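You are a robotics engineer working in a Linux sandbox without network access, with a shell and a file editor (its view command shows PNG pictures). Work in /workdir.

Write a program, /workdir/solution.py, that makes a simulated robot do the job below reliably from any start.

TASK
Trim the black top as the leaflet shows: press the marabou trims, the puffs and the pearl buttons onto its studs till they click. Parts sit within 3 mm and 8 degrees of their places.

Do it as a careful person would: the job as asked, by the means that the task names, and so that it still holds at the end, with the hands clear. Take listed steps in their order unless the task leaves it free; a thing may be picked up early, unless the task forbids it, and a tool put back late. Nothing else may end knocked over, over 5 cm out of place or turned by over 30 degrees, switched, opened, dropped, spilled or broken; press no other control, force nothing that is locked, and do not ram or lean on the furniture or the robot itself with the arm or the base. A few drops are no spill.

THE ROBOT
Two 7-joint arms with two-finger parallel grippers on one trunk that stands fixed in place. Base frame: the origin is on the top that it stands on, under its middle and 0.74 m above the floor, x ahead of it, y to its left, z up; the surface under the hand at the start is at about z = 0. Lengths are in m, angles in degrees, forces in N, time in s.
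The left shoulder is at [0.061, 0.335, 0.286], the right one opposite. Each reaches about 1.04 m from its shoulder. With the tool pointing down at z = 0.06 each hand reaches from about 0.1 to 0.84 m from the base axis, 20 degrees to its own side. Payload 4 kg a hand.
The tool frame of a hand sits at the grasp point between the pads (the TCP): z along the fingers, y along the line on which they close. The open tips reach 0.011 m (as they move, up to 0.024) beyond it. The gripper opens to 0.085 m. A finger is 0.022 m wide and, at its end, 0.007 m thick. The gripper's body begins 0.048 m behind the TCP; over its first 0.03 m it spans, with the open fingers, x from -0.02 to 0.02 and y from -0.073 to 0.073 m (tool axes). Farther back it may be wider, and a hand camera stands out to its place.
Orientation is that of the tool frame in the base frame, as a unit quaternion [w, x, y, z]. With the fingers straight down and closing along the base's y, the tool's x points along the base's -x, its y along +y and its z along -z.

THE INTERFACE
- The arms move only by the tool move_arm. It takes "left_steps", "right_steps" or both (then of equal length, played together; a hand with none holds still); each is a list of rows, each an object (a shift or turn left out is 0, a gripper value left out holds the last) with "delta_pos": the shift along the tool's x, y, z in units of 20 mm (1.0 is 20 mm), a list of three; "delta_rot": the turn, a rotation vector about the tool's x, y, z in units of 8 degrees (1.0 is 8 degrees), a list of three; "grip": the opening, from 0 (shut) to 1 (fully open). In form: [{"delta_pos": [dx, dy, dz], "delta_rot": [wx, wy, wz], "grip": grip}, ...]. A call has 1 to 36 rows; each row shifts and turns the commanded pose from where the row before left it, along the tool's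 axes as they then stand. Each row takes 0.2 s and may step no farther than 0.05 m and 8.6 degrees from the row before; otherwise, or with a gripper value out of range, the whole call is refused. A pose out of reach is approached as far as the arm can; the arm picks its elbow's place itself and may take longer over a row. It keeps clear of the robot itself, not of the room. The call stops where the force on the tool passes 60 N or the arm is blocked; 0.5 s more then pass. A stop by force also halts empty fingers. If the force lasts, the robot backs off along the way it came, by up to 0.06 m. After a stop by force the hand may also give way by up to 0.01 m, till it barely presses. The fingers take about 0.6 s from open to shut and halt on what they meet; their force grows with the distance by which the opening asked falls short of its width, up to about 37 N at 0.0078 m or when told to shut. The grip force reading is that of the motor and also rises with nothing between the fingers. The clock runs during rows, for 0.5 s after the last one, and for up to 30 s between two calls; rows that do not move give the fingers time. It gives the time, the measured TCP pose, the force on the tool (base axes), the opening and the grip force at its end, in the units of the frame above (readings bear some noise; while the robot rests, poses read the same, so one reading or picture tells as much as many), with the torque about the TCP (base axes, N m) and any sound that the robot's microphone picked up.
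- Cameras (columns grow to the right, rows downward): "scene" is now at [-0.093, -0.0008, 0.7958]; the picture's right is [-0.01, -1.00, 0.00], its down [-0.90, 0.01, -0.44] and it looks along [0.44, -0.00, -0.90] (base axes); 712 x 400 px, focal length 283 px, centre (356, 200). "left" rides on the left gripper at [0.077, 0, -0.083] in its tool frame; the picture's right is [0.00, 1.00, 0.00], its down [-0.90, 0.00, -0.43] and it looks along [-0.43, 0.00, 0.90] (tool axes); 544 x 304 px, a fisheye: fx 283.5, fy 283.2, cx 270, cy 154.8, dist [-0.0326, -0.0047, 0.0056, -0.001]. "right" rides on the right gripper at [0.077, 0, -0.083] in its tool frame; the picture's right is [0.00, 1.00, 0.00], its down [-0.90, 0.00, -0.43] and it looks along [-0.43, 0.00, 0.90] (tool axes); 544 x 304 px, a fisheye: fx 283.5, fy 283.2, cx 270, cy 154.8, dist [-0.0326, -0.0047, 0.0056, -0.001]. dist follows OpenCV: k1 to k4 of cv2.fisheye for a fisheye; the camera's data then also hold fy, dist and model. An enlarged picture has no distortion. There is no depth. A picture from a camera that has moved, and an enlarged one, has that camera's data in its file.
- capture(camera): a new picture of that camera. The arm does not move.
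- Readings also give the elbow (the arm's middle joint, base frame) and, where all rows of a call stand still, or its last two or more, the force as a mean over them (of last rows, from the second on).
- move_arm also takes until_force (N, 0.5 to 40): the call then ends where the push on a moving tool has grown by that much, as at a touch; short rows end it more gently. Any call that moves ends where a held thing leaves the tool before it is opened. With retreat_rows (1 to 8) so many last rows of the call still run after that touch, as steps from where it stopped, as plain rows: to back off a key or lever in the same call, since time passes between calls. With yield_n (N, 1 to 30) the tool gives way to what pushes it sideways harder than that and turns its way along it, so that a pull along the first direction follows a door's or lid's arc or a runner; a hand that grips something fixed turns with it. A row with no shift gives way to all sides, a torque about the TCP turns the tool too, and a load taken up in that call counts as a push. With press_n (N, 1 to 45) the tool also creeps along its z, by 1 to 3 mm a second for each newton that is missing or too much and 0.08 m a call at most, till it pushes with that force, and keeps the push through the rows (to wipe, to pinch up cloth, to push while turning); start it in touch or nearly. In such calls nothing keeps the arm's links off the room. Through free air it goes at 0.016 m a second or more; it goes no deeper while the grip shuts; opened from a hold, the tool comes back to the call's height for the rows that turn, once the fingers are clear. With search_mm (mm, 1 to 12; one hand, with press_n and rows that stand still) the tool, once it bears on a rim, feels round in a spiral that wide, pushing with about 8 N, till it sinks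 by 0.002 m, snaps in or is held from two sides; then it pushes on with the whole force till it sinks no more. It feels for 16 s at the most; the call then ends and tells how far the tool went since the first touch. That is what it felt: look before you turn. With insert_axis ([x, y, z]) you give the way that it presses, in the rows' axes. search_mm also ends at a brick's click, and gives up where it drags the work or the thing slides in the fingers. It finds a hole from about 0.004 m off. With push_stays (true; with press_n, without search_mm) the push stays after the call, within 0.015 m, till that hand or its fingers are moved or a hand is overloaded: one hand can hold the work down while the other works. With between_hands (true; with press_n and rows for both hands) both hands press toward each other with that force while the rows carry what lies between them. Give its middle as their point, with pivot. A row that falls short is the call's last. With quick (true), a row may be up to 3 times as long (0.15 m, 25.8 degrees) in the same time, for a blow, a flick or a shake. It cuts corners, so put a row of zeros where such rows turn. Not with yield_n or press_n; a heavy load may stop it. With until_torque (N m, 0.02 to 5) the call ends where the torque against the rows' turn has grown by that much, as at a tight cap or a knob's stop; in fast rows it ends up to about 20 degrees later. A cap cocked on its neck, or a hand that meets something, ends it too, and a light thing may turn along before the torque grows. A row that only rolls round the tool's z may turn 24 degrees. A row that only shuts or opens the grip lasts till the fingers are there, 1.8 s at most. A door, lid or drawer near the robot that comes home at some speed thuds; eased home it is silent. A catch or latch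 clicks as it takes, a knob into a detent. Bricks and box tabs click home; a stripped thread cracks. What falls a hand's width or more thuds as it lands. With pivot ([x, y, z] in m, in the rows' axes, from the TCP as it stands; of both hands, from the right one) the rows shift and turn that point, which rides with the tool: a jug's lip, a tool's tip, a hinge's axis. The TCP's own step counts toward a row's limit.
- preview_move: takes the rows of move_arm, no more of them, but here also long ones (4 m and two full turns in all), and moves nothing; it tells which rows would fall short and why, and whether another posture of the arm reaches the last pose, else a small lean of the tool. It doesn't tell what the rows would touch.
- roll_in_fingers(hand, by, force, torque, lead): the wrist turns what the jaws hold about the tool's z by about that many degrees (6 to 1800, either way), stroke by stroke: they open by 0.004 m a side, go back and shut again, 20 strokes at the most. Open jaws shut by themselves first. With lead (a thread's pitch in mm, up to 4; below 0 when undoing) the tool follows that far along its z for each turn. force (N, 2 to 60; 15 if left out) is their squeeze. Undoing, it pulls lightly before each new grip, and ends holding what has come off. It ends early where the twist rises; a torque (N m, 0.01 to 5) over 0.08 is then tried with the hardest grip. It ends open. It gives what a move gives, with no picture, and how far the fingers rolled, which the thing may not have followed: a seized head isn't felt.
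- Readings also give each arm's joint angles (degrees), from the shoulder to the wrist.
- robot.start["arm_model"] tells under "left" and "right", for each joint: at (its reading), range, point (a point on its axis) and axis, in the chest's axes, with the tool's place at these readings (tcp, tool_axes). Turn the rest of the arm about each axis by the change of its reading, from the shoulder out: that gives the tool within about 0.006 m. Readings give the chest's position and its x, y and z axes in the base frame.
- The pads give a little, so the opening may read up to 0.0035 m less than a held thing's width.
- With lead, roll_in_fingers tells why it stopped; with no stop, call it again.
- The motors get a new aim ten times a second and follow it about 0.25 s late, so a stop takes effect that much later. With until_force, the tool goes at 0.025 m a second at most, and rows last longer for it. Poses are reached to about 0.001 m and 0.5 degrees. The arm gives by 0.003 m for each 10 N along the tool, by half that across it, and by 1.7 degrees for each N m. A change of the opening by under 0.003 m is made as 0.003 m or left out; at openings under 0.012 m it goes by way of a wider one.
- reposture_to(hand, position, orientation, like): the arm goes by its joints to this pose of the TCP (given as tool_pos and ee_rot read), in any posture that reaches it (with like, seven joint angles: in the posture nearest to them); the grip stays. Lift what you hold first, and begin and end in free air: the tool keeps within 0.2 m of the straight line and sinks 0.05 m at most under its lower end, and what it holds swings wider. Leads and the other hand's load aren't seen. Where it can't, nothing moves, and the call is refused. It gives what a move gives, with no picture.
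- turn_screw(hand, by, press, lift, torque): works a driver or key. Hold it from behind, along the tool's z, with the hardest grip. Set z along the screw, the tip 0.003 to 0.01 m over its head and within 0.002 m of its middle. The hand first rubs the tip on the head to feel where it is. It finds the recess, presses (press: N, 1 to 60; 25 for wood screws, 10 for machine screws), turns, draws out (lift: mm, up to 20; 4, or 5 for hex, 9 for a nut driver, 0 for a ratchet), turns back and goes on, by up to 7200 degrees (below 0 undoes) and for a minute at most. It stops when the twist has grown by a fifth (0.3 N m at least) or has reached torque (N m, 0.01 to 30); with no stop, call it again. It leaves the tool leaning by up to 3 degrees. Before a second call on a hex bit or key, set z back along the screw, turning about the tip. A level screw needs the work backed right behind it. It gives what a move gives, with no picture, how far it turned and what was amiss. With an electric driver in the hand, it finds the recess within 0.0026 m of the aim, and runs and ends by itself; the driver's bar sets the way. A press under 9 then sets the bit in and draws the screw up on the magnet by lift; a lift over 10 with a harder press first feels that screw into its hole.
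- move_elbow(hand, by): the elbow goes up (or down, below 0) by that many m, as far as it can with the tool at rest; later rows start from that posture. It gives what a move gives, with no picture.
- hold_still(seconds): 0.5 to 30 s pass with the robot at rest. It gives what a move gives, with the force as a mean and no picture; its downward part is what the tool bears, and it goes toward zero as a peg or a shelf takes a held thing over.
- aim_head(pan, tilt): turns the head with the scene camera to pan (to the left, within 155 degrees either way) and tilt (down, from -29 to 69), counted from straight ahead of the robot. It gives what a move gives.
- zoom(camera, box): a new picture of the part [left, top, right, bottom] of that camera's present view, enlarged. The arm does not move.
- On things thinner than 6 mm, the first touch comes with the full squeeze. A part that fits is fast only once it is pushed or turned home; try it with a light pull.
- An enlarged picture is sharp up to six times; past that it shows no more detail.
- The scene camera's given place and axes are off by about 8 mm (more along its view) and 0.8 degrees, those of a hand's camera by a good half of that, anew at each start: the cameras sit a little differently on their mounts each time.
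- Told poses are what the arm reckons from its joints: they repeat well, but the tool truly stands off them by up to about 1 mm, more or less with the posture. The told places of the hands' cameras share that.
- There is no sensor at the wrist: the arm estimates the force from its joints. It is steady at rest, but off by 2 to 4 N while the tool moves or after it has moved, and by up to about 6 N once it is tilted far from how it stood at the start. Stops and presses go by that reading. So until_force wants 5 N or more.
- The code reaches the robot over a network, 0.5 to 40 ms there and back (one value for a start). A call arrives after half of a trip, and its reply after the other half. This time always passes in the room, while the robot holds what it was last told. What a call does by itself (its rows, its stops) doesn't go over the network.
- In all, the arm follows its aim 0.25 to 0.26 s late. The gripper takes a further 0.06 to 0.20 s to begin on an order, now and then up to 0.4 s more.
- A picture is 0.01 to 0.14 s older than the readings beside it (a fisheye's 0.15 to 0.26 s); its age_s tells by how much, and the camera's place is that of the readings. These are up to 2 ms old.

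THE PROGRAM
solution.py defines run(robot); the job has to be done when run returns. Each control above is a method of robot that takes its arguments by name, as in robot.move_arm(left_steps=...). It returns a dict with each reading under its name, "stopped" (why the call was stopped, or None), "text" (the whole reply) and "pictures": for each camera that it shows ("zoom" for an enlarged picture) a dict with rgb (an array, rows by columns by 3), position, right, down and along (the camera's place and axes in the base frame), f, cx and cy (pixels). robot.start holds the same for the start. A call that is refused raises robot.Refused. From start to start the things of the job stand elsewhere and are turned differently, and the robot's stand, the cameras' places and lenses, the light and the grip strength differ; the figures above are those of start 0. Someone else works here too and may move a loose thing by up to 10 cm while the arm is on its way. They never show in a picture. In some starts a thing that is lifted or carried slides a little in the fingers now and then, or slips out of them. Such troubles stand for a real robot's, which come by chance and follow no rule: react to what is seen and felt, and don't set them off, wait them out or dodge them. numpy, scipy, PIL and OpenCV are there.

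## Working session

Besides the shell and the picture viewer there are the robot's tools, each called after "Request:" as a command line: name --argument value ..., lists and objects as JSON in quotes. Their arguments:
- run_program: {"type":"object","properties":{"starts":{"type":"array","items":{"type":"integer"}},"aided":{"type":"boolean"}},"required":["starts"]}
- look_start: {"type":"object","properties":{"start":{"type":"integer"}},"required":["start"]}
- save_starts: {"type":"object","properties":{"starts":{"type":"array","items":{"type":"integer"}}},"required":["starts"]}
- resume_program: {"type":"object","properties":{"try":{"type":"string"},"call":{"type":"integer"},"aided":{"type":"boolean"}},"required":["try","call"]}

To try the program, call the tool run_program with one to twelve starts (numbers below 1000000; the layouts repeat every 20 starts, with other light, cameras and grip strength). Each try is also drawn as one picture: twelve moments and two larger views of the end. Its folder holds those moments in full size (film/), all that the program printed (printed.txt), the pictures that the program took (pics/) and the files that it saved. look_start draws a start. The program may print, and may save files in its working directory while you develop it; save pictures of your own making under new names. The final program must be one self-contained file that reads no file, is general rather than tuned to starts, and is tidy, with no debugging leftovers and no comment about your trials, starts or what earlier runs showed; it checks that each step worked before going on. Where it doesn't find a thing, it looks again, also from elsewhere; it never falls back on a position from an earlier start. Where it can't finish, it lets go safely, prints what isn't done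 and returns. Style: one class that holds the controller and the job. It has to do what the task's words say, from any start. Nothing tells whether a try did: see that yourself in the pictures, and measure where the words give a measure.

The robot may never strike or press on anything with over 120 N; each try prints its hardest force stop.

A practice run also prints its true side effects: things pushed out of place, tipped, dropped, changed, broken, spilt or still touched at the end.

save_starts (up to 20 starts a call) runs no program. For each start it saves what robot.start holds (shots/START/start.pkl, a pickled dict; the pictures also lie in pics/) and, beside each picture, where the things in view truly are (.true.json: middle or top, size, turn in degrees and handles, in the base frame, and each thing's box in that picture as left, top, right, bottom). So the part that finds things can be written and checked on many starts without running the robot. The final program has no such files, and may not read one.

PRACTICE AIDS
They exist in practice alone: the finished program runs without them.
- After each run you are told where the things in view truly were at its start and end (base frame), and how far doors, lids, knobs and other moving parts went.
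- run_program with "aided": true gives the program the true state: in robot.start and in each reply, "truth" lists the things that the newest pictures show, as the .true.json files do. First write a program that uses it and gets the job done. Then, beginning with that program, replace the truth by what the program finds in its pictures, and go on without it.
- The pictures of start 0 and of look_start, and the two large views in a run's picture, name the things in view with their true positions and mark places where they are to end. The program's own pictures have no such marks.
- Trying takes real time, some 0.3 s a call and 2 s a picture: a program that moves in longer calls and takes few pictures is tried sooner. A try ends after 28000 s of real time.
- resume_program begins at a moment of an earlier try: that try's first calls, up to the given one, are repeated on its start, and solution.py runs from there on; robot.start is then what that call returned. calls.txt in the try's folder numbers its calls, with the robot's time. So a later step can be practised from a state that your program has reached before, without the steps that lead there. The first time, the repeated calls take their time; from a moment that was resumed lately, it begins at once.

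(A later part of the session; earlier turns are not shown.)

View /workdir/v/sheet0.png

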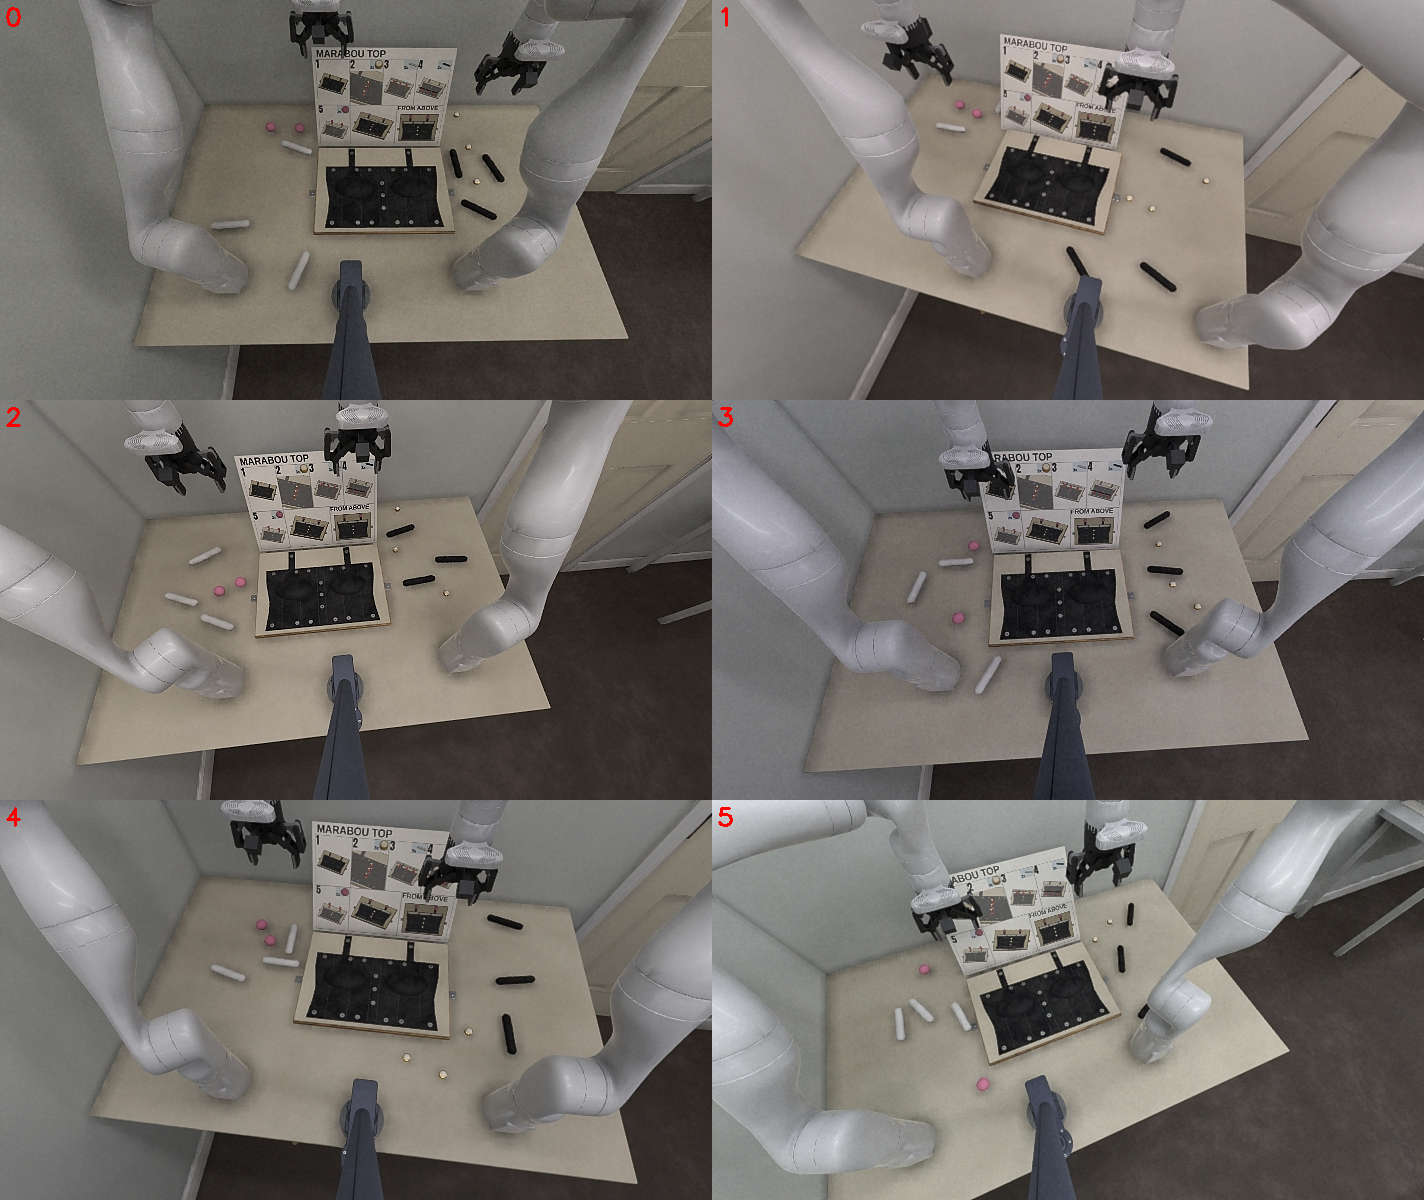

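View /workdir/v/sheet6.png

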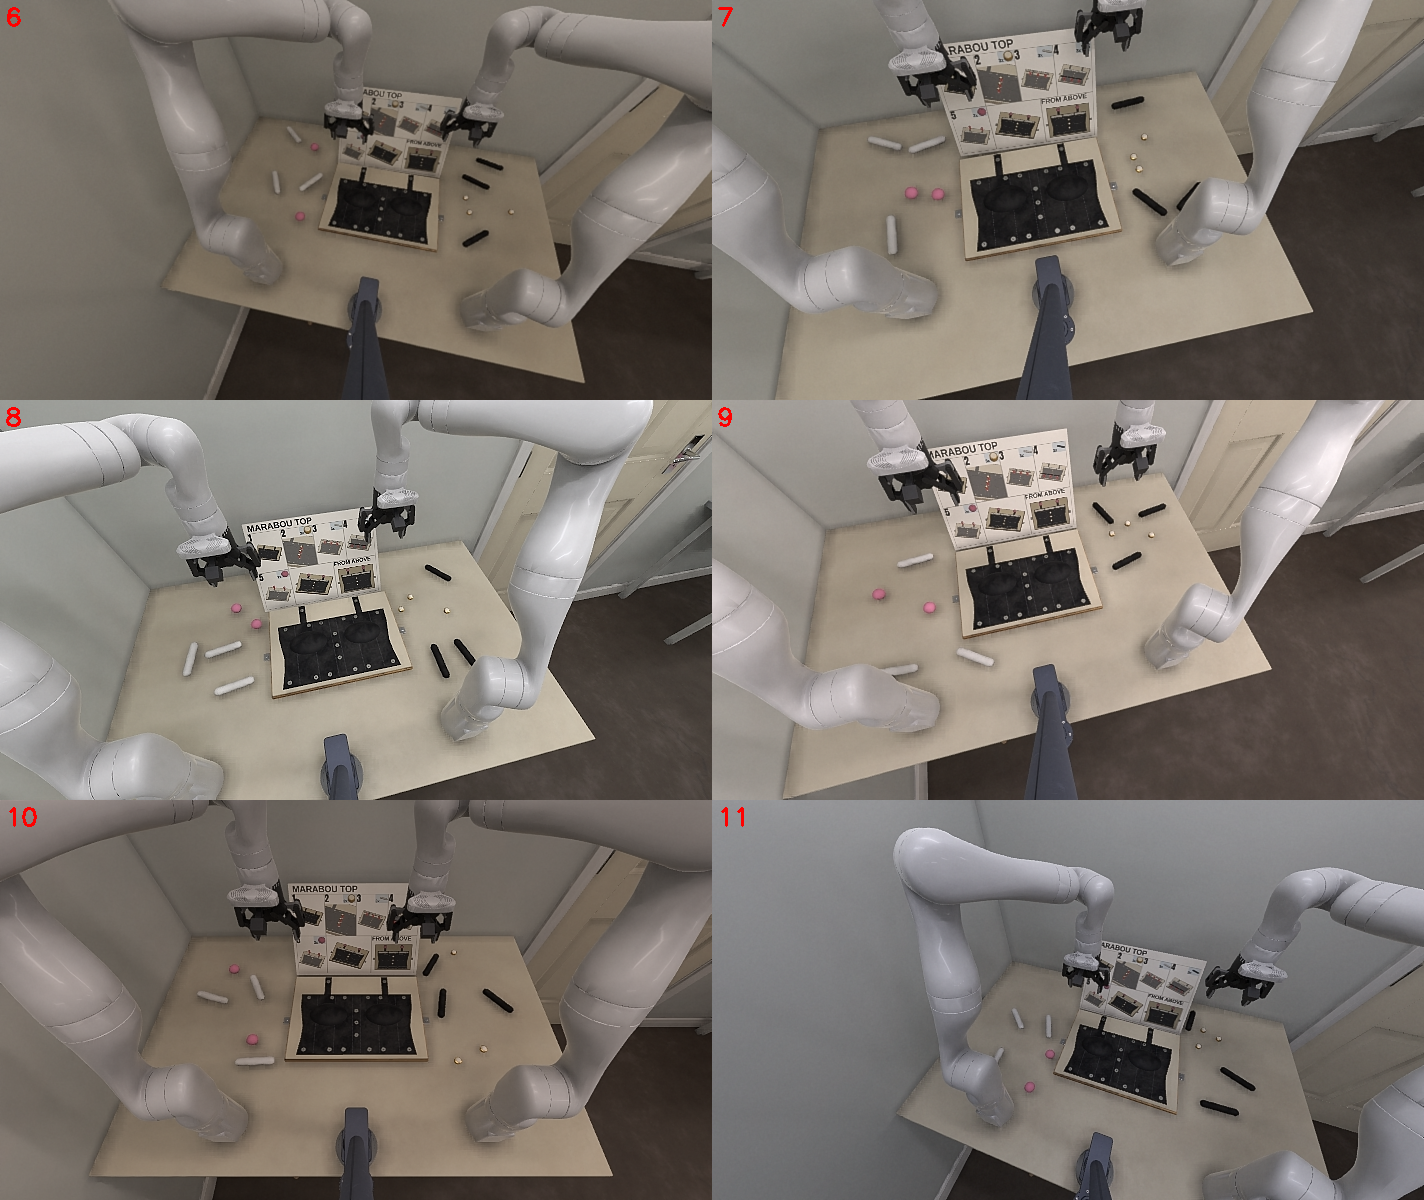

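View /workdir/v/sheet12.png

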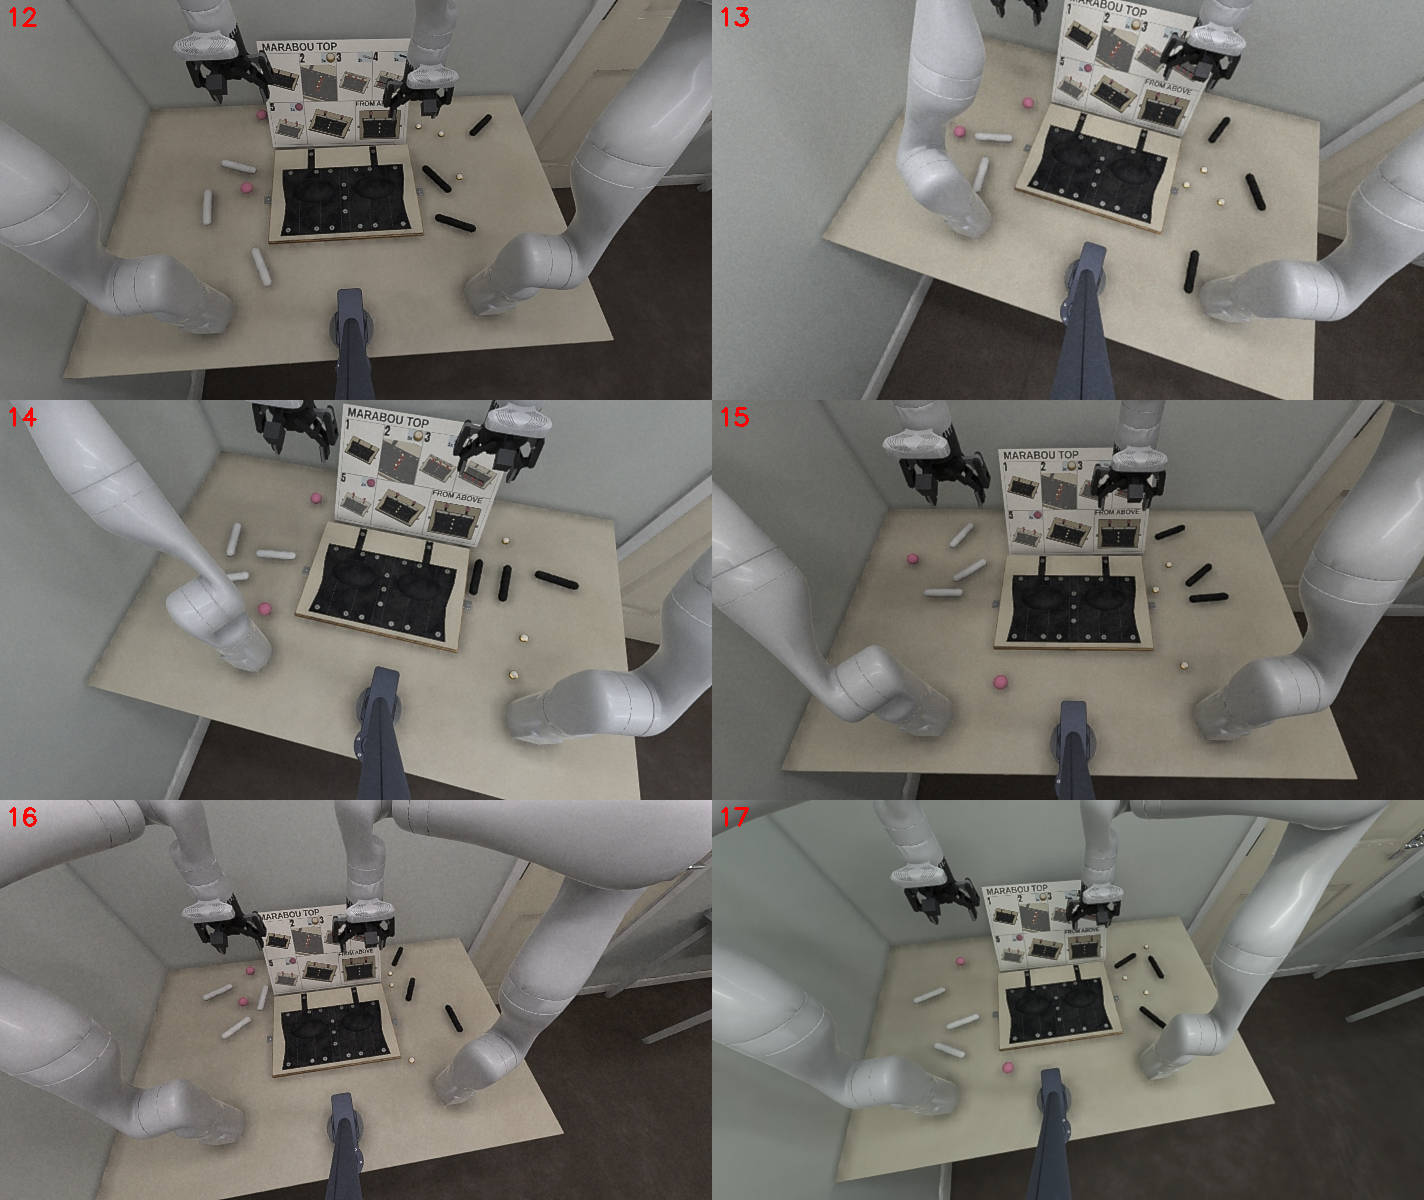

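```bash
cd /workdir; cat > dev/base.py <<'E'
import numpy as np, cv2, pickle
from scipy.spatial.transform import Rotation as Rot
def q2R(q): return Rot.from_quat([q[1],q[2],q[3],q[0]]).as_matrix()
def down(yaw=0.0):
    return Rot.from_euler('z',yaw,degrees=True).as_matrix()@np.diag([-1.,1,-1])
class B:
    def __init__(s,robot):
        s.r=robot; s.last=robot.start; s.n=0
    def pose(s,h): return np.array(s.last[h+'_tool_pos']),q2R(s.last[h+'_ee_rot'])
    def rows(s,h,p,R,grip=None,step=0.04):
        p0,R0=s.pose(h)
        rv=Rot.from_matrix(R0.T@R).as_rotvec()
        n=int(max(1,np.ceil(np.linalg.norm(p-p0)/step),np.ceil(np.degrees(np.linalg.norm(rv))/8)))
        out=[]
        for i in range(n):
            Ri=R0@Rot.from_rotvec(rv*i/n).as_matrix()
            row={'delta_pos':(Ri.T@(p-p0)/n/0.02).tolist(),'delta_rot':(np.degrees(rv)/n/8).tolist()}
            if grip is not None: row['grip']=grip
            out.append(row)
        return out
    def go(s,h,p,R,grip=None,step=0.04,**k):
        s.last=s.r.move_arm(**{h+'_steps':s.rows(h,np.array(p,float),R,grip,step)},**k)
        return s.last
    def save(s,name,pic):
        cv2.imwrite(name+'.png',pic['rgb'][...,::-1]); pickle.dump(pic,open(name+'.pkl','wb'))
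E
cat dev/base.py > solution.py; cat >> solution.py <<'E'
def run(robot):
    b=B(robot)
    print(robot.start.get('truth'))
    r=b.go('left',[0.42,0.40,0.3],down()); print(r['text']); print(r.keys(), r['pictures'].keys())
    r=robot.zoom(camera='scene',box=[305,40,465,150]); print(r['text'],{k:(v if k!='rgb' else v.shape) for k,v in r['pictures']['zoom'].items()})
    b.save('leaf',r['pictures']['zoom'])
    for i,box in enumerate([[310,45,390,102],[380,45,460,102],[310,95,390,152],[380,95,460,152]]):
        b.save(f'leaf{i}',robot.zoom(camera='scene',box=box)['pictures']['zoom'])
    b.save('top',robot.zoom(camera='scene',box=[300,140,465,240])['pictures']['zoom'])
    r=b.go('right',[0.34,-0.10,0.25],down()); print(r['text'])
    b.save('hand',robot.capture(camera='right')['pictures']['right'])
    r=robot.zoom(camera='right',box=[100,0,440,220]); print(r['text'],{k:(v if k!='rgb' else v.shape) for k,v in r['pictures']['zoom'].items()})
    b.save('handz',r['pictures']['zoom'])
E
```

```text
(no output)
```

Request:
run_program --starts '[0]' --aided true

```text
start 0: the program ran to its end; ended at 6 s after 10 calls; force stops 0; side effects: none; picture: runs/003_start0/film.png
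truly, at the start (base frame, m): marabou trim middle [0.488, 0.183, 0.01], turned -113.0 degrees; marabou trim middle [0.209, 0.356, 0.01], turned -85.0 degrees; marabou trim middle [0.073, 0.143, 0.01], turned -21.0 degrees; marabou trim middle [0.253, -0.394, 0.01], turned -121.0 degrees; marabou trim middle [0.404, -0.474, 0.01], turned -160.0 degrees; marabou trim middle [0.422, -0.353, 0.01], turned 3.0 degrees; marabou puff middle [0.574, 0.28, 0.014], turned 133.0 degrees; marabou puff middle [0.57, 0.178, 0.014], turned -155.0 degrees; pearl button middle [0.354, -0.411, 0.007], turned 139.0 degrees; pearl button middle [0.492, -0.41, 0.007], turned 142.0 degrees; pearl button middle [0.638, -0.393, 0.007], turned -49.0 degrees; trimming leaflet middle [0.594, -0.1, 0.133], turned -90.0 degrees
truly, at the end (base frame, m): marabou trim middle [0.488, 0.183, 0.01], turned -113.0 degrees; marabou trim middle [0.209, 0.356, 0.01], turned -85.0 degrees; marabou trim middle [0.073, 0.143, 0.01], turned -21.0 degrees; marabou trim middle [0.253, -0.394, 0.01], turned -121.0 degrees; marabou trim middle [0.404, -0.474, 0.01], turned -160.0 degrees; marabou trim middle [0.422, -0.353, 0.01], turned 3.0 degrees; marabou puff middle [0.574, 0.28, 0.014], turned 133.0 degrees; marabou puff middle [0.57, 0.178, 0.014], turned -155.0 degrees; pearl button middle [0.354, -0.411, 0.007], turned 139.0 degrees; pearl button middle [0.492, -0.41, 0.007], turned 142.0 degrees; pearl button middle [0.638, -0.393, 0.007], turned -49.0 degrees; trimming leaflet middle [0.594, -0.1, 0.133], turned -90.0 degrees
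_force: 0.0
left_joint angles: [-56.5, 16.8, -58.3, 96.7, 14.6, 74.6, 175.4]
left_elbow: [0.117, 0.432, 0.6901]
right_tool_pos: [0.4668, -0.3781, 0.2791]
right_ee_rot: [0.0, 0.0, 1.0, 0.0]
right_wrist_force: [0.3, 0.4, 0.2]
right_ft_torque: [-0.17, 0.07, 0.02]
right_finger_gap: 0.0852
right_grip_force: 0.0
right_joint angles: [36.1, 22.1, 60.8, 95.0, -19.9, 74.7, -151.7]
right_elbow: [0.197, -0.2412, 0.6741]
left joints allow a turn about the tool's z of: [50.0, -360.0]
chest position: [0.0, -0.0001, 0.2859]
chest axes: [[1.0, 0.0, 0.0], [0.0, 1.0, 0.0], [0.0, 0.0, 1.0]]
head pan, tilt: [-0.6, 63.7]
dict_keys(['stopped', 'text', 't', 'left_tool_pos', 'left_ee_rot', 'left_wrist_force', 'left_ft_torque', 'left_finger_gap', 'left_grip_force', 'left_joint angles', 'left_elbow', 'right_tool_pos', 'right_ee_rot', 'right_wrist_force', 'right_ft_torque', 'right_finger_gap', 'right_grip_force', 'right_joint angles', 'right_elbow', "left joints allow a turn about the tool's z of", 'chest position', 'chest axes', 'head pan, tilt', 'truth', 'pictures']) dict_keys([])
3.64 times; it has an f, cx and cy of its own {'position': array([-9.300e-02, -7.000e-04,  7.958e-01]), 'right': array([-0.0111, -0.9999,  0.    ]), 'down': array([-0.8963,  0.0099, -0.4434]), 'along': array([ 0.4433, -0.0049, -0.8963]), 'f': 1030.1, 'cx': 250.5, 'cy': 581.8, 'age_s': 0.039, 'rgb': (400, 712, 3)}
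t: 5.8
left_tool_pos: [0.4206, 0.3999, 0.3]
left_ee_rot: [0.001, -0.002, 1.0, -0.001]
left_wrist_force: [0.5, -1.4, -1.3]
left_ft_torque: [0.25, 0.12, 0.01]
left_finger_gap: 0.0852
left_grip_force: 0.0
left_joint angles: [-56.2, 16.8, -58.0, 96.6, 14.7, 74.7, 175.2]
left_elbow: [0.118, 0.4319, 0.6899]
right_tool_pos: [0.3403, -0.101, 0.2504]
right_ee_rot: [0.0, 0.0, 1.0, 0.0]
right_wrist_force: [-0.8, -0.1, -0.5]
right_ft_torque: [-0.06, 0.02, 0.08]
right_finger_gap: 0.0852
right_grip_force: 0.1
right_joint angles: [99.0, 35.6, 94.6, 107.0, -36.2, 78.8, -175.3]
right_elbow: [0.0331, -0.0811, 0.624]
right joints allow a turn about the tool's z of: [30.0, -360.0]
chest position: [0.0, -0.0001, 0.2859]
chest axes: [[1.0, 0.0, 0.0], [0.0, 1.0, 0.0], [0.0, 0.0, 1.0]]
head pan, tilt: [-0.6, 63.7]
1.19 times; it has an f, cx and cy of its own {'position': array([ 0.2632, -0.1014,  0.3336]), 'right': array([-9.e-04,  1.e+00, -7.e-04]), 'down': array([0.9031, 0.0011, 0.4294]), 'along': array([ 4.294e-01, -2.000e-04, -9.031e-01]), 'f': 336.3, 'cx': 271.8, 'cy': 349.9, 'age_s': 0.158, 'rgb': (544, 544, 3)}
```

```bash
cd /workdir; ls runs/003_start0 runs/003_start0/*/; cat runs/003_start0/calls.txt; cd runs/003_start0; python3 -c "
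import cv2,numpy as np
im=[cv2.imread(f'leaf{i}.png') for i in range(4)]
cv2.imwrite('../../v/leaf.png',np.vstack([np.hstack(im[:2]),np.hstack(im[2:])]))
"
```

```text
runs/003_start0:
calls.txt
film
film.png
hand.pkl
hand.png
handz.pkl
handz.png
leaf.pkl
leaf.png
leaf0.pkl
leaf0.png
leaf1.pkl
leaf1.png
leaf2.pkl
leaf2.png
leaf3.pkl
leaf3.png
pics
printed.txt
solution.py
top.pkl
top.png

runs/003_start0/film/:
00_0s.png
01_0s.png
02_0s.png
03_6s.png
04_6s.png
05_6s.png
06_6s.png
07_6s.png
08_6s.png
09_6s.png
10_6s.png
11_6s.png

runs/003_start0/pics/:
000_left.json
000_left.png
000_right.json
000_right.png
000_scene.json
000_scene.png
002_zoom.json
002_zoom.png
003_zoom.json
003_zoom.png
004_zoom.json
004_zoom.png
005_zoom.json
005_zoom.png
006_zoom.json
006_zoom.png
007_zoom.json
007_zoom.png
010_right.json
010_right.png
011_zoom.json
011_zoom.png
1 2.6 s move_arm
2 2.7 s zoom
3 2.7 s zoom
4 2.8 s zoom
5 2.8 s zoom
6 2.8 s zoom
7 2.9 s zoom
8 5.8 s move_arm
9 5.8 s capture
10 5.8 s zoom
```

View /workdir/v/leaf.png

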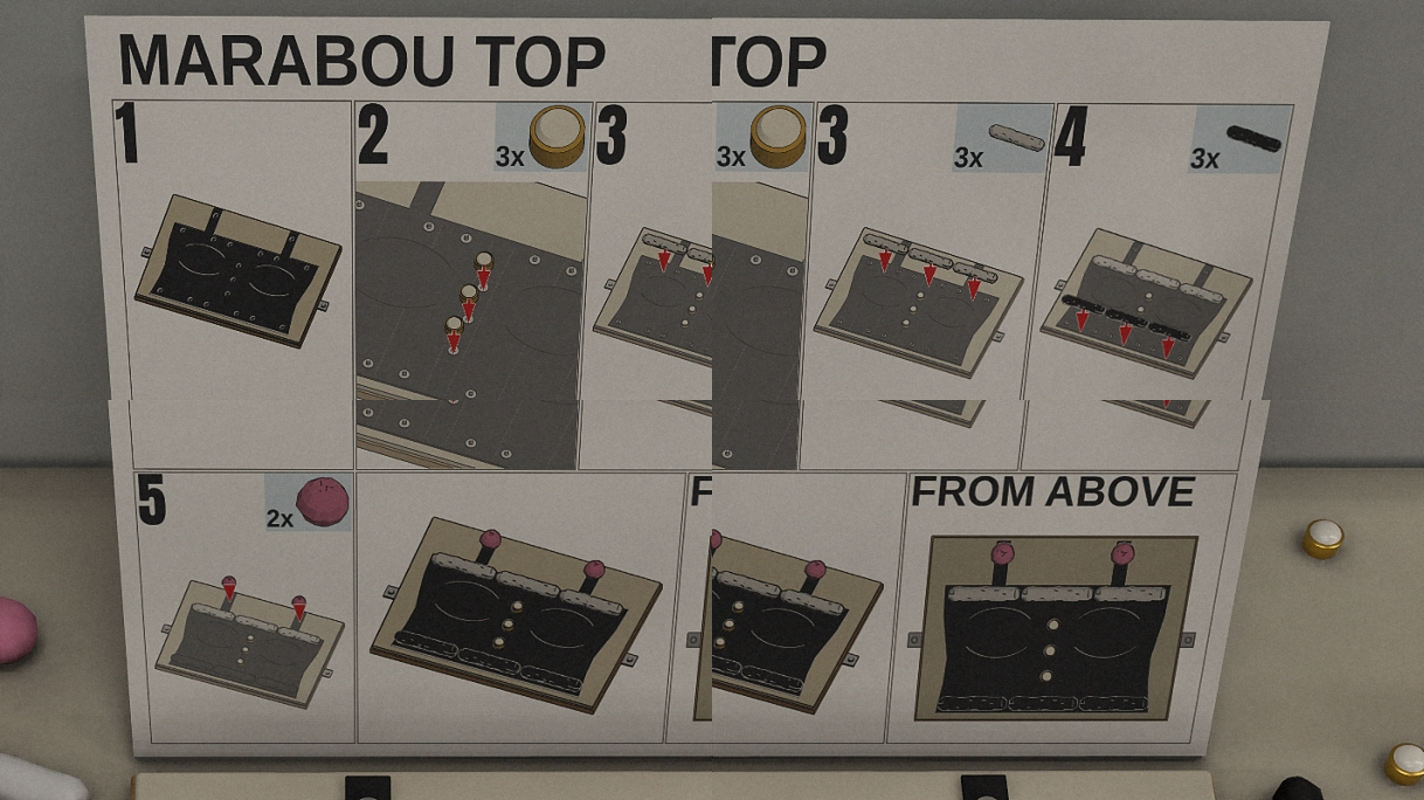

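View /workdir/runs/003_start0/top.png

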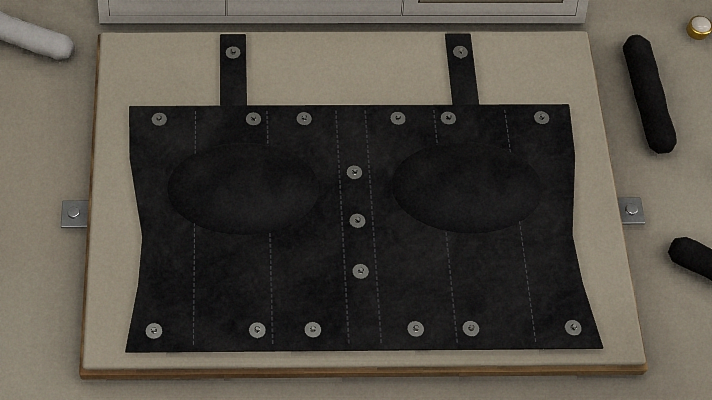

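View /workdir/runs/003_start0/handz.png

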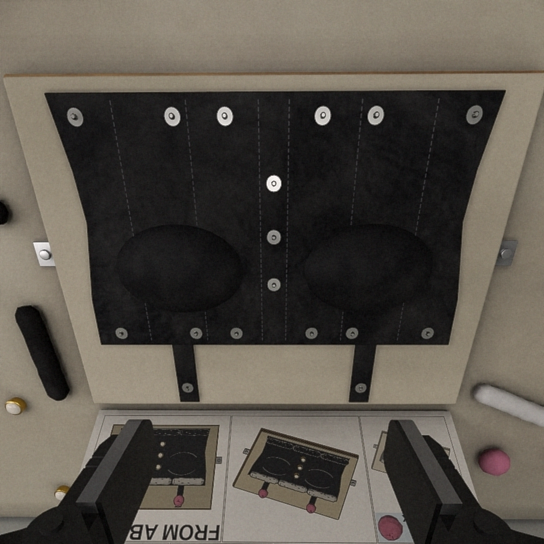

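View /workdir/runs/003_start0/film.png

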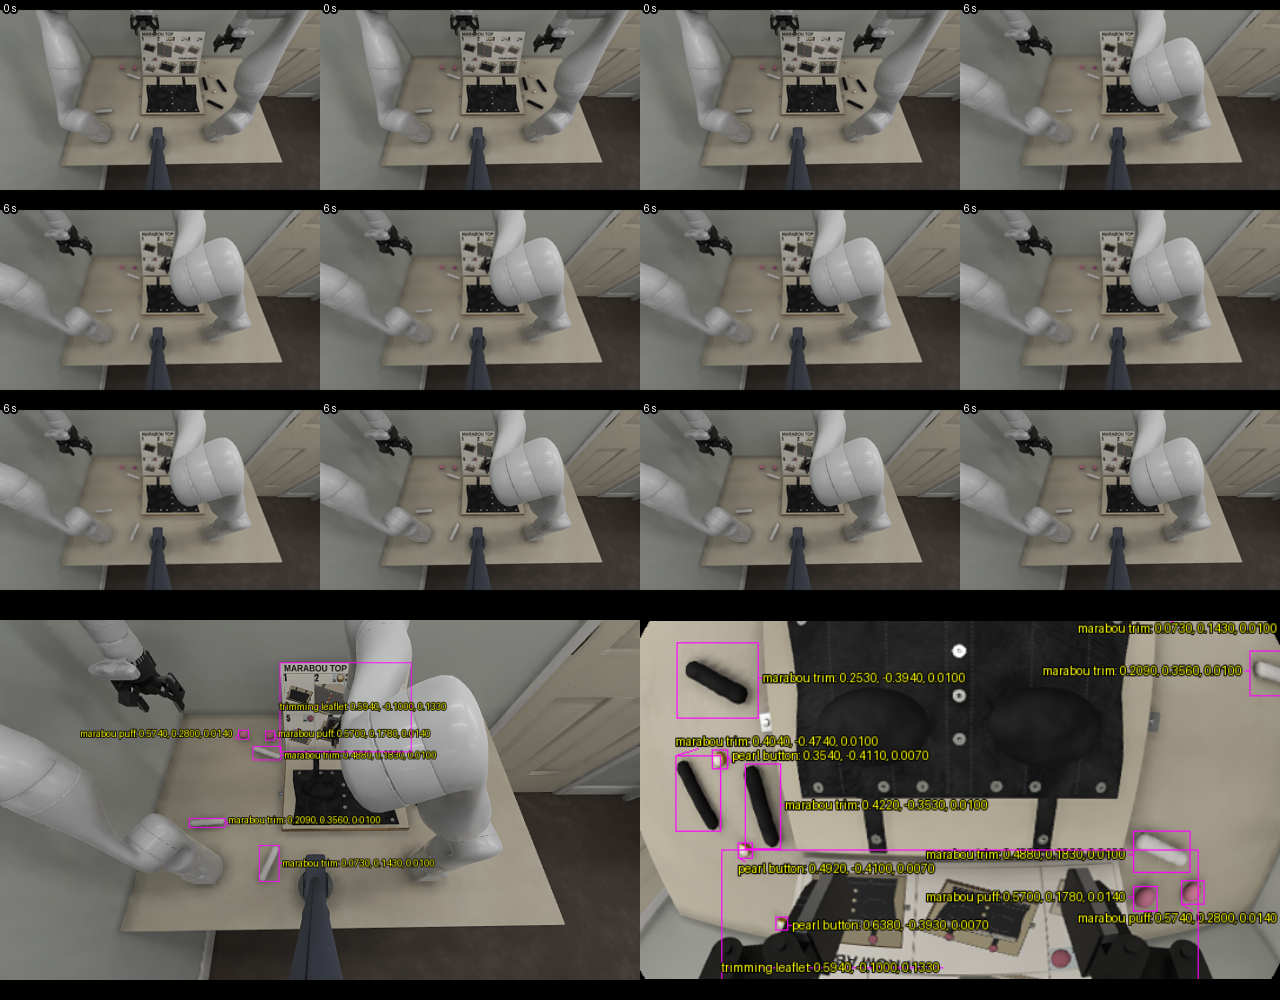

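```bash
cd /workdir; cat > dev/ortho.py <<'E'
import pickle,numpy as np,cv2,json
def ortho(p,x0,x1,y0,y1,res,z=0):
    X,Y=np.meshgrid(np.arange(x1,x0,-res),np.arange(y1,y0,-res),indexing='ij')
    P=np.stack([X,Y,X*0+z],-1)-p['position']
    d=P@p['along']
    u=p['cx']+p['f']*(P@p['right'])/d; v=p['cy']+p['f']*(P@p['down'])/d
    return cv2.remap(p['rgb'],u.astype('f4'),v.astype('f4'),cv2.INTER_LINEAR)
ims=[]
for s in range(20):
    d=pickle.load(open(f'shots/{s}/start.pkl','rb'))
    L=[t for t in json.load(open(f'shots/{s}/pics/000_scene.true.json'))['things'] if 'leaf' in t['name']][0]['centre']
    res=0.005
    im=ortho(d['pictures']['scene'],L[0]-0.9,L[0]+0.3,L[1]-0.75,L[1]+0.75,res)[...,::-1].copy()
    for yy in (0.6,-0.6): cv2.line(im,(int((0.75-yy)/res),0),(int((0.75-yy)/res),60),(0,0,255))
    cv2.line(im,(0,int((0.3-0.1)/res)),(50,int((0.3-0.1)/res)),(0,0,255))
    cv2.line(im,(250,int((0.3-0.1)/res)),(300,int((0.3-0.1)/res)),(0,0,255))
    cv2.putText(im,str(s),(5,235),0,0.6,(0,0,255),2)
    ims.append(im[:240,:300])
cv2.imwrite('v/ortho.png',np.vstack([np.hstack(ims[i:i+5]) for i in range(0,20,5)]))
E
python3 dev/ortho.py
cat dev/base.py > solution.py; cat >> solution.py <<'E'
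def run(robot):
    b=B(robot)
    def js(h): print(h,b.last[h+'_tool_pos'],b.last[h+'_joint angles'],b.last[h+'_elbow'],b.last['t'],b.last['stopped'])
    b.go('left',[0.45,0.25,0.3],down(-60)); js('left')
    b.go('right',[0.40,-0.3,0.28],down(90)); js('right')
    k=0
    for p,yaw in [([0.33,-0.12,0.25],90),([0.33,-0.12,0.25],180),([0.33,-0.12,0.25],270),([0.33,-0.18,0.15],270),([0.33,-0.02,0.15],270),([0.33,-0.02,0.15],180),([0.33,-0.18,0.15],180),([0.33,-0.18,0.15],90),([0.33,-0.02,0.15],90)]:
        b.go('right',p,down(yaw)); js('right')
        r=robot.capture(camera='right'); pic=r['pictures']['right']; pic['tp']=b.pose('right'); b.save(f'v{k}',pic)
        r=robot.zoom(camera='right',box=[70,0,470,304]); pic=r['pictures']['zoom']; pic['tp']=b.pose('right'); b.save(f'z{k}',pic)
        print({k:(v if k!='rgb' else v.shape) for k,v in pic.items() if k in('f','cx','cy','rgb')})
        k+=1
    print(robot.preview_move(right_steps=[{'delta_pos':[0,0,1]}]))
    print(robot.preview_move(right_steps=[{'delta_rot':[0,0,20]}]))
    print(robot.preview_move(right_steps=[{'delta_pos':[0,40,0]}]))
E
```

```text
(no output)
```

Request:
run_program --starts '[0]'

```text
start 0: the program ran to its end; ended at 26 s after 32 calls; force stops 0; side effects: none; picture: runs/004_start0/film.png
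truly, at the start (base frame, m): marabou trim middle [0.488, 0.183, 0.01], turned -113.0 degrees; marabou trim middle [0.209, 0.356, 0.01], turned -85.0 degrees; marabou trim middle [0.073, 0.143, 0.01], turned -21.0 degrees; marabou trim middle [0.253, -0.394, 0.01], turned -121.0 degrees; marabou trim middle [0.404, -0.474, 0.01], turned -160.0 degrees; marabou trim middle [0.422, -0.353, 0.01], turned 3.0 degrees; marabou puff middle [0.574, 0.28, 0.014], turned 133.0 degrees; marabou puff middle [0.57, 0.178, 0.014], turned -155.0 degrees; pearl button middle [0.354, -0.411, 0.007], turned 139.0 degrees; pearl button middle [0.492, -0.41, 0.007], turned 142.0 degrees; pearl button middle [0.638, -0.393, 0.007], turned -49.0 degrees; trimming leaflet middle [0.594, -0.1, 0.133], turned -90.0 degrees
truly, at the end (base frame, m): marabou trim middle [0.488, 0.183, 0.01], turned -113.0 degrees; marabou trim middle [0.209, 0.356, 0.01], turned -85.0 degrees; marabou trim middle [0.073, 0.143, 0.01], turned -21.0 degrees; marabou trim middle [0.253, -0.394, 0.01], turned -121.0 degrees; marabou trim middle [0.404, -0.474, 0.01], turned -160.0 degrees; marabou trim middle [0.422, -0.353, 0.01], turned 3.0 degrees; marabou puff middle [0.574, 0.28, 0.014], turned 133.0 degrees; marabou puff middle [0.57, 0.178, 0.014], turned -155.0 degrees; pearl button middle [0.354, -0.411, 0.007], turned 139.0 degrees; pearl button middle [0.492, -0.41, 0.007], turned 142.0 degrees; trimming leaflet middle [0.594, -0.1, 0.133], turned -90.0 degrees
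 [40.6, 7.0, 40.7, 105.9, -5.1, 68.9, -88.5] [0.1062, -0.299, 0.703] 5.5 None
right [0.3297, -0.1194, 0.2502] [60.3, 8.5, 25.7, 109.1, -3.9, 63.3, -122.8] [0.0969, -0.2771, 0.702] 7.1 None
{'f': 263.0, 'cx': 271.8, 'cy': 277.0, 'rgb': (544, 544, 3)}
right [0.3302, -0.1213, 0.2497] [52.7, 8.2, 17.9, 109.2, -3.2, 63.0, -33.8] [0.1019, -0.2841, 0.702] 10.1 None
{'f': 263.0, 'cx': 271.8, 'cy': 277.0, 'rgb': (544, 544, 3)}
right [0.3303, -0.1196, 0.2497] [43.0, 8.4, 5.9, 108.6, -0.7, 63.1, 53.3] [0.1089, -0.2911, 0.7018] 13.1 None
{'f': 263.0, 'cx': 271.8, 'cy': 277.0, 'rgb': (544, 544, 3)}
right [0.3299, -0.1807, 0.1503] [38.4, 13.6, 11.3, 124.9, -3.7, 41.8, 65.3] [0.1422, -0.2719, 0.6941] 14.4 None
{'f': 263.0, 'cx': 271.8, 'cy': 277.0, 'rgb': (544, 544, 3)}
right [0.3297, -0.019, 0.1502] [55.0, 24.6, 8.4, 107.1, -4.6, 48.5, 45.6] [0.1649, -0.1891, 0.668] 16.2 None
{'f': 263.0, 'cx': 271.8, 'cy': 277.0, 'rgb': (544, 544, 3)}
right [0.3299, -0.0208, 0.1506] [70.7, 26.2, 30.7, 107.9, -17.2, 50.3, -31.4] [0.128, -0.154, 0.6619] 19.1 None
{'f': 263.0, 'cx': 271.8, 'cy': 277.0, 'rgb': (544, 544, 3)}
right [0.3292, -0.1802, 0.1503] [58.6, 15.0, 36.1, 125.6, -12.9, 42.9, -14.2] [0.124, -0.237, 0.691] 20.7 None
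{'f': 263.0, 'cx': 271.8, 'cy': 277.0, 'rgb': (544, 544, 3)}
right [0.3308, -0.1801, 0.1504] [75.2, 19.6, 58.8, 126.1, -23.7, 45.7, -90.7] [0.106, -0.1908, 0.681] 23.7 None
{'f': 263.0, 'cx': 271.8, 'cy': 277.0, 'rgb': (544, 544, 3)}
right [0.3293, -0.0194, 0.1497] [85.4, 32.4, 53.5, 107.7, -30.9, 56.2, -107.7] [0.086, -0.102, 0.6381] 25.4 None
{'f': 263.0, 'cx': 271.8, 'cy': 277.0, 'rgb': (544, 544, 3)}
{'stopped': None, 'text': 'every row is in reach', 'every row is in reach': '', 'pictures': {}}
{'stopped': None, 'text': 'right hand would fall short: row 1 (row 1: joint 6, 7 at its end (1 is at the shoulder); short by 0.002 m and 51.0 degrees; another posture of the arm reaches the last pose)', 'right hand would fall short': 'row 1 (row 1: joint 6, 7 at its end (1 is at the shoulder); short by 0.002 m and 51.0 degrees; another posture of the arm reaches the last pose)', 'pictures': {}}
{'stopped': None, 'text': "right hand would fall short: row 1 (row 1: the arm would meet the robot's body; short by 0.539 m and 0.0 degrees; another posture of the arm reaches the last pose)", 'right hand would fall short': "row 1 (row 1: the arm would meet the robot's body; short by 0.539 m and 0.0 degrees; another posture of the arm reaches the last pose)", 'pictures': {}}
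```

View /workdir/v/ortho.png

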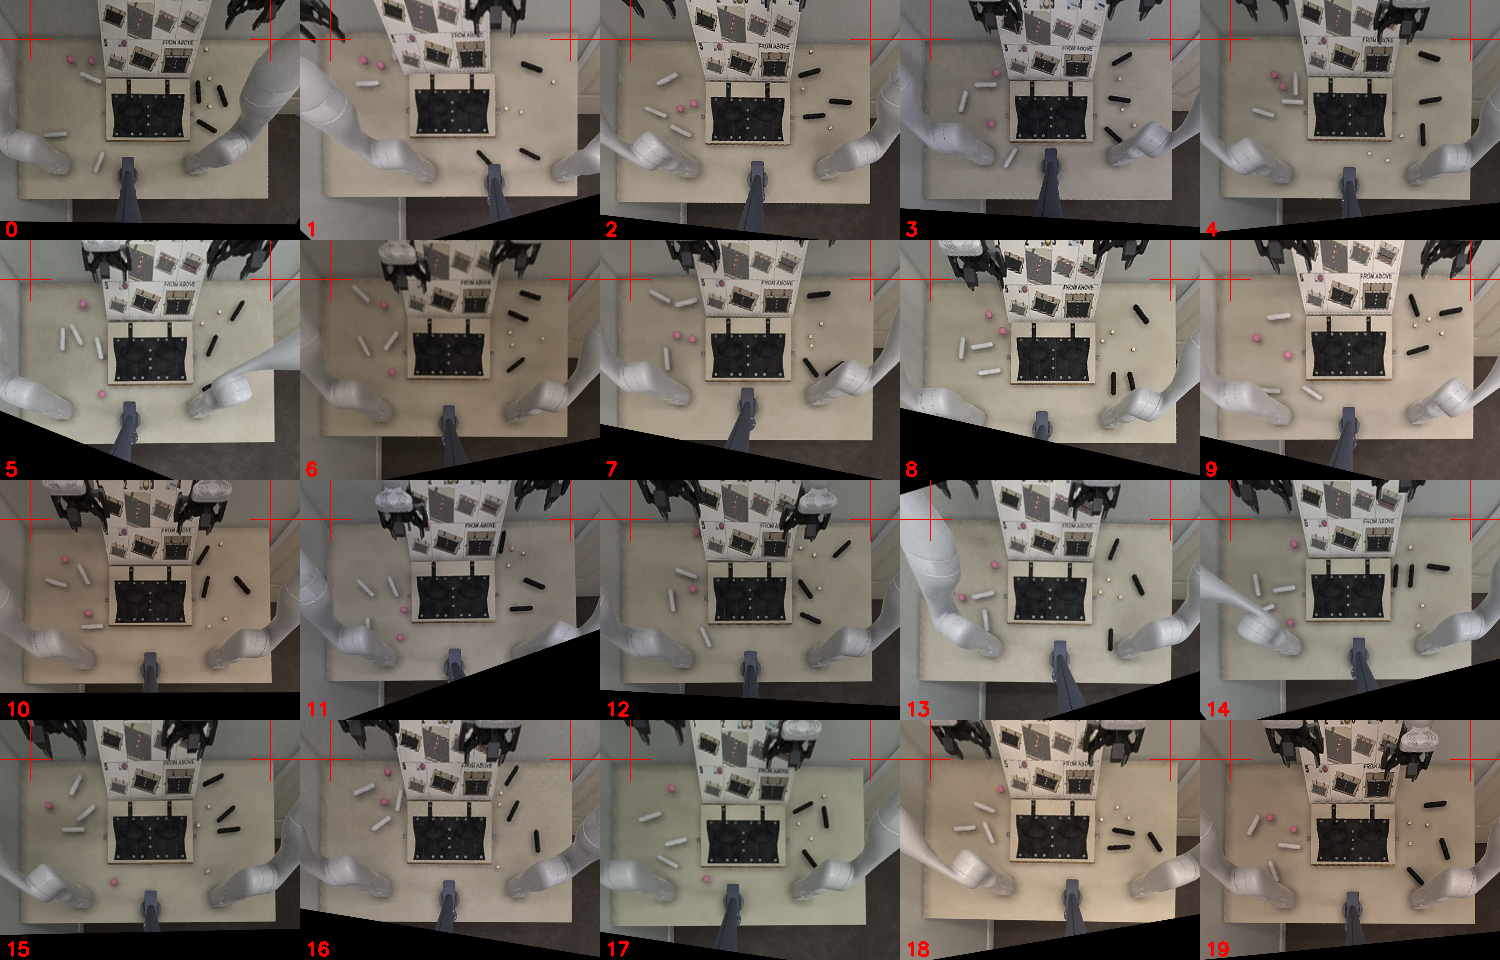

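```bash
cd /workdir; python3 -c "
import cv2,numpy as np
im=[cv2.imread(f'runs/004_start0/z{i}.png') for i in (0,1,3,5,6,8)]
cv2.imwrite('v/a.png',np.vstack([np.hstack(im[:3]),np.hstack(im[3:])]))
"
```

```text
(no output)
```

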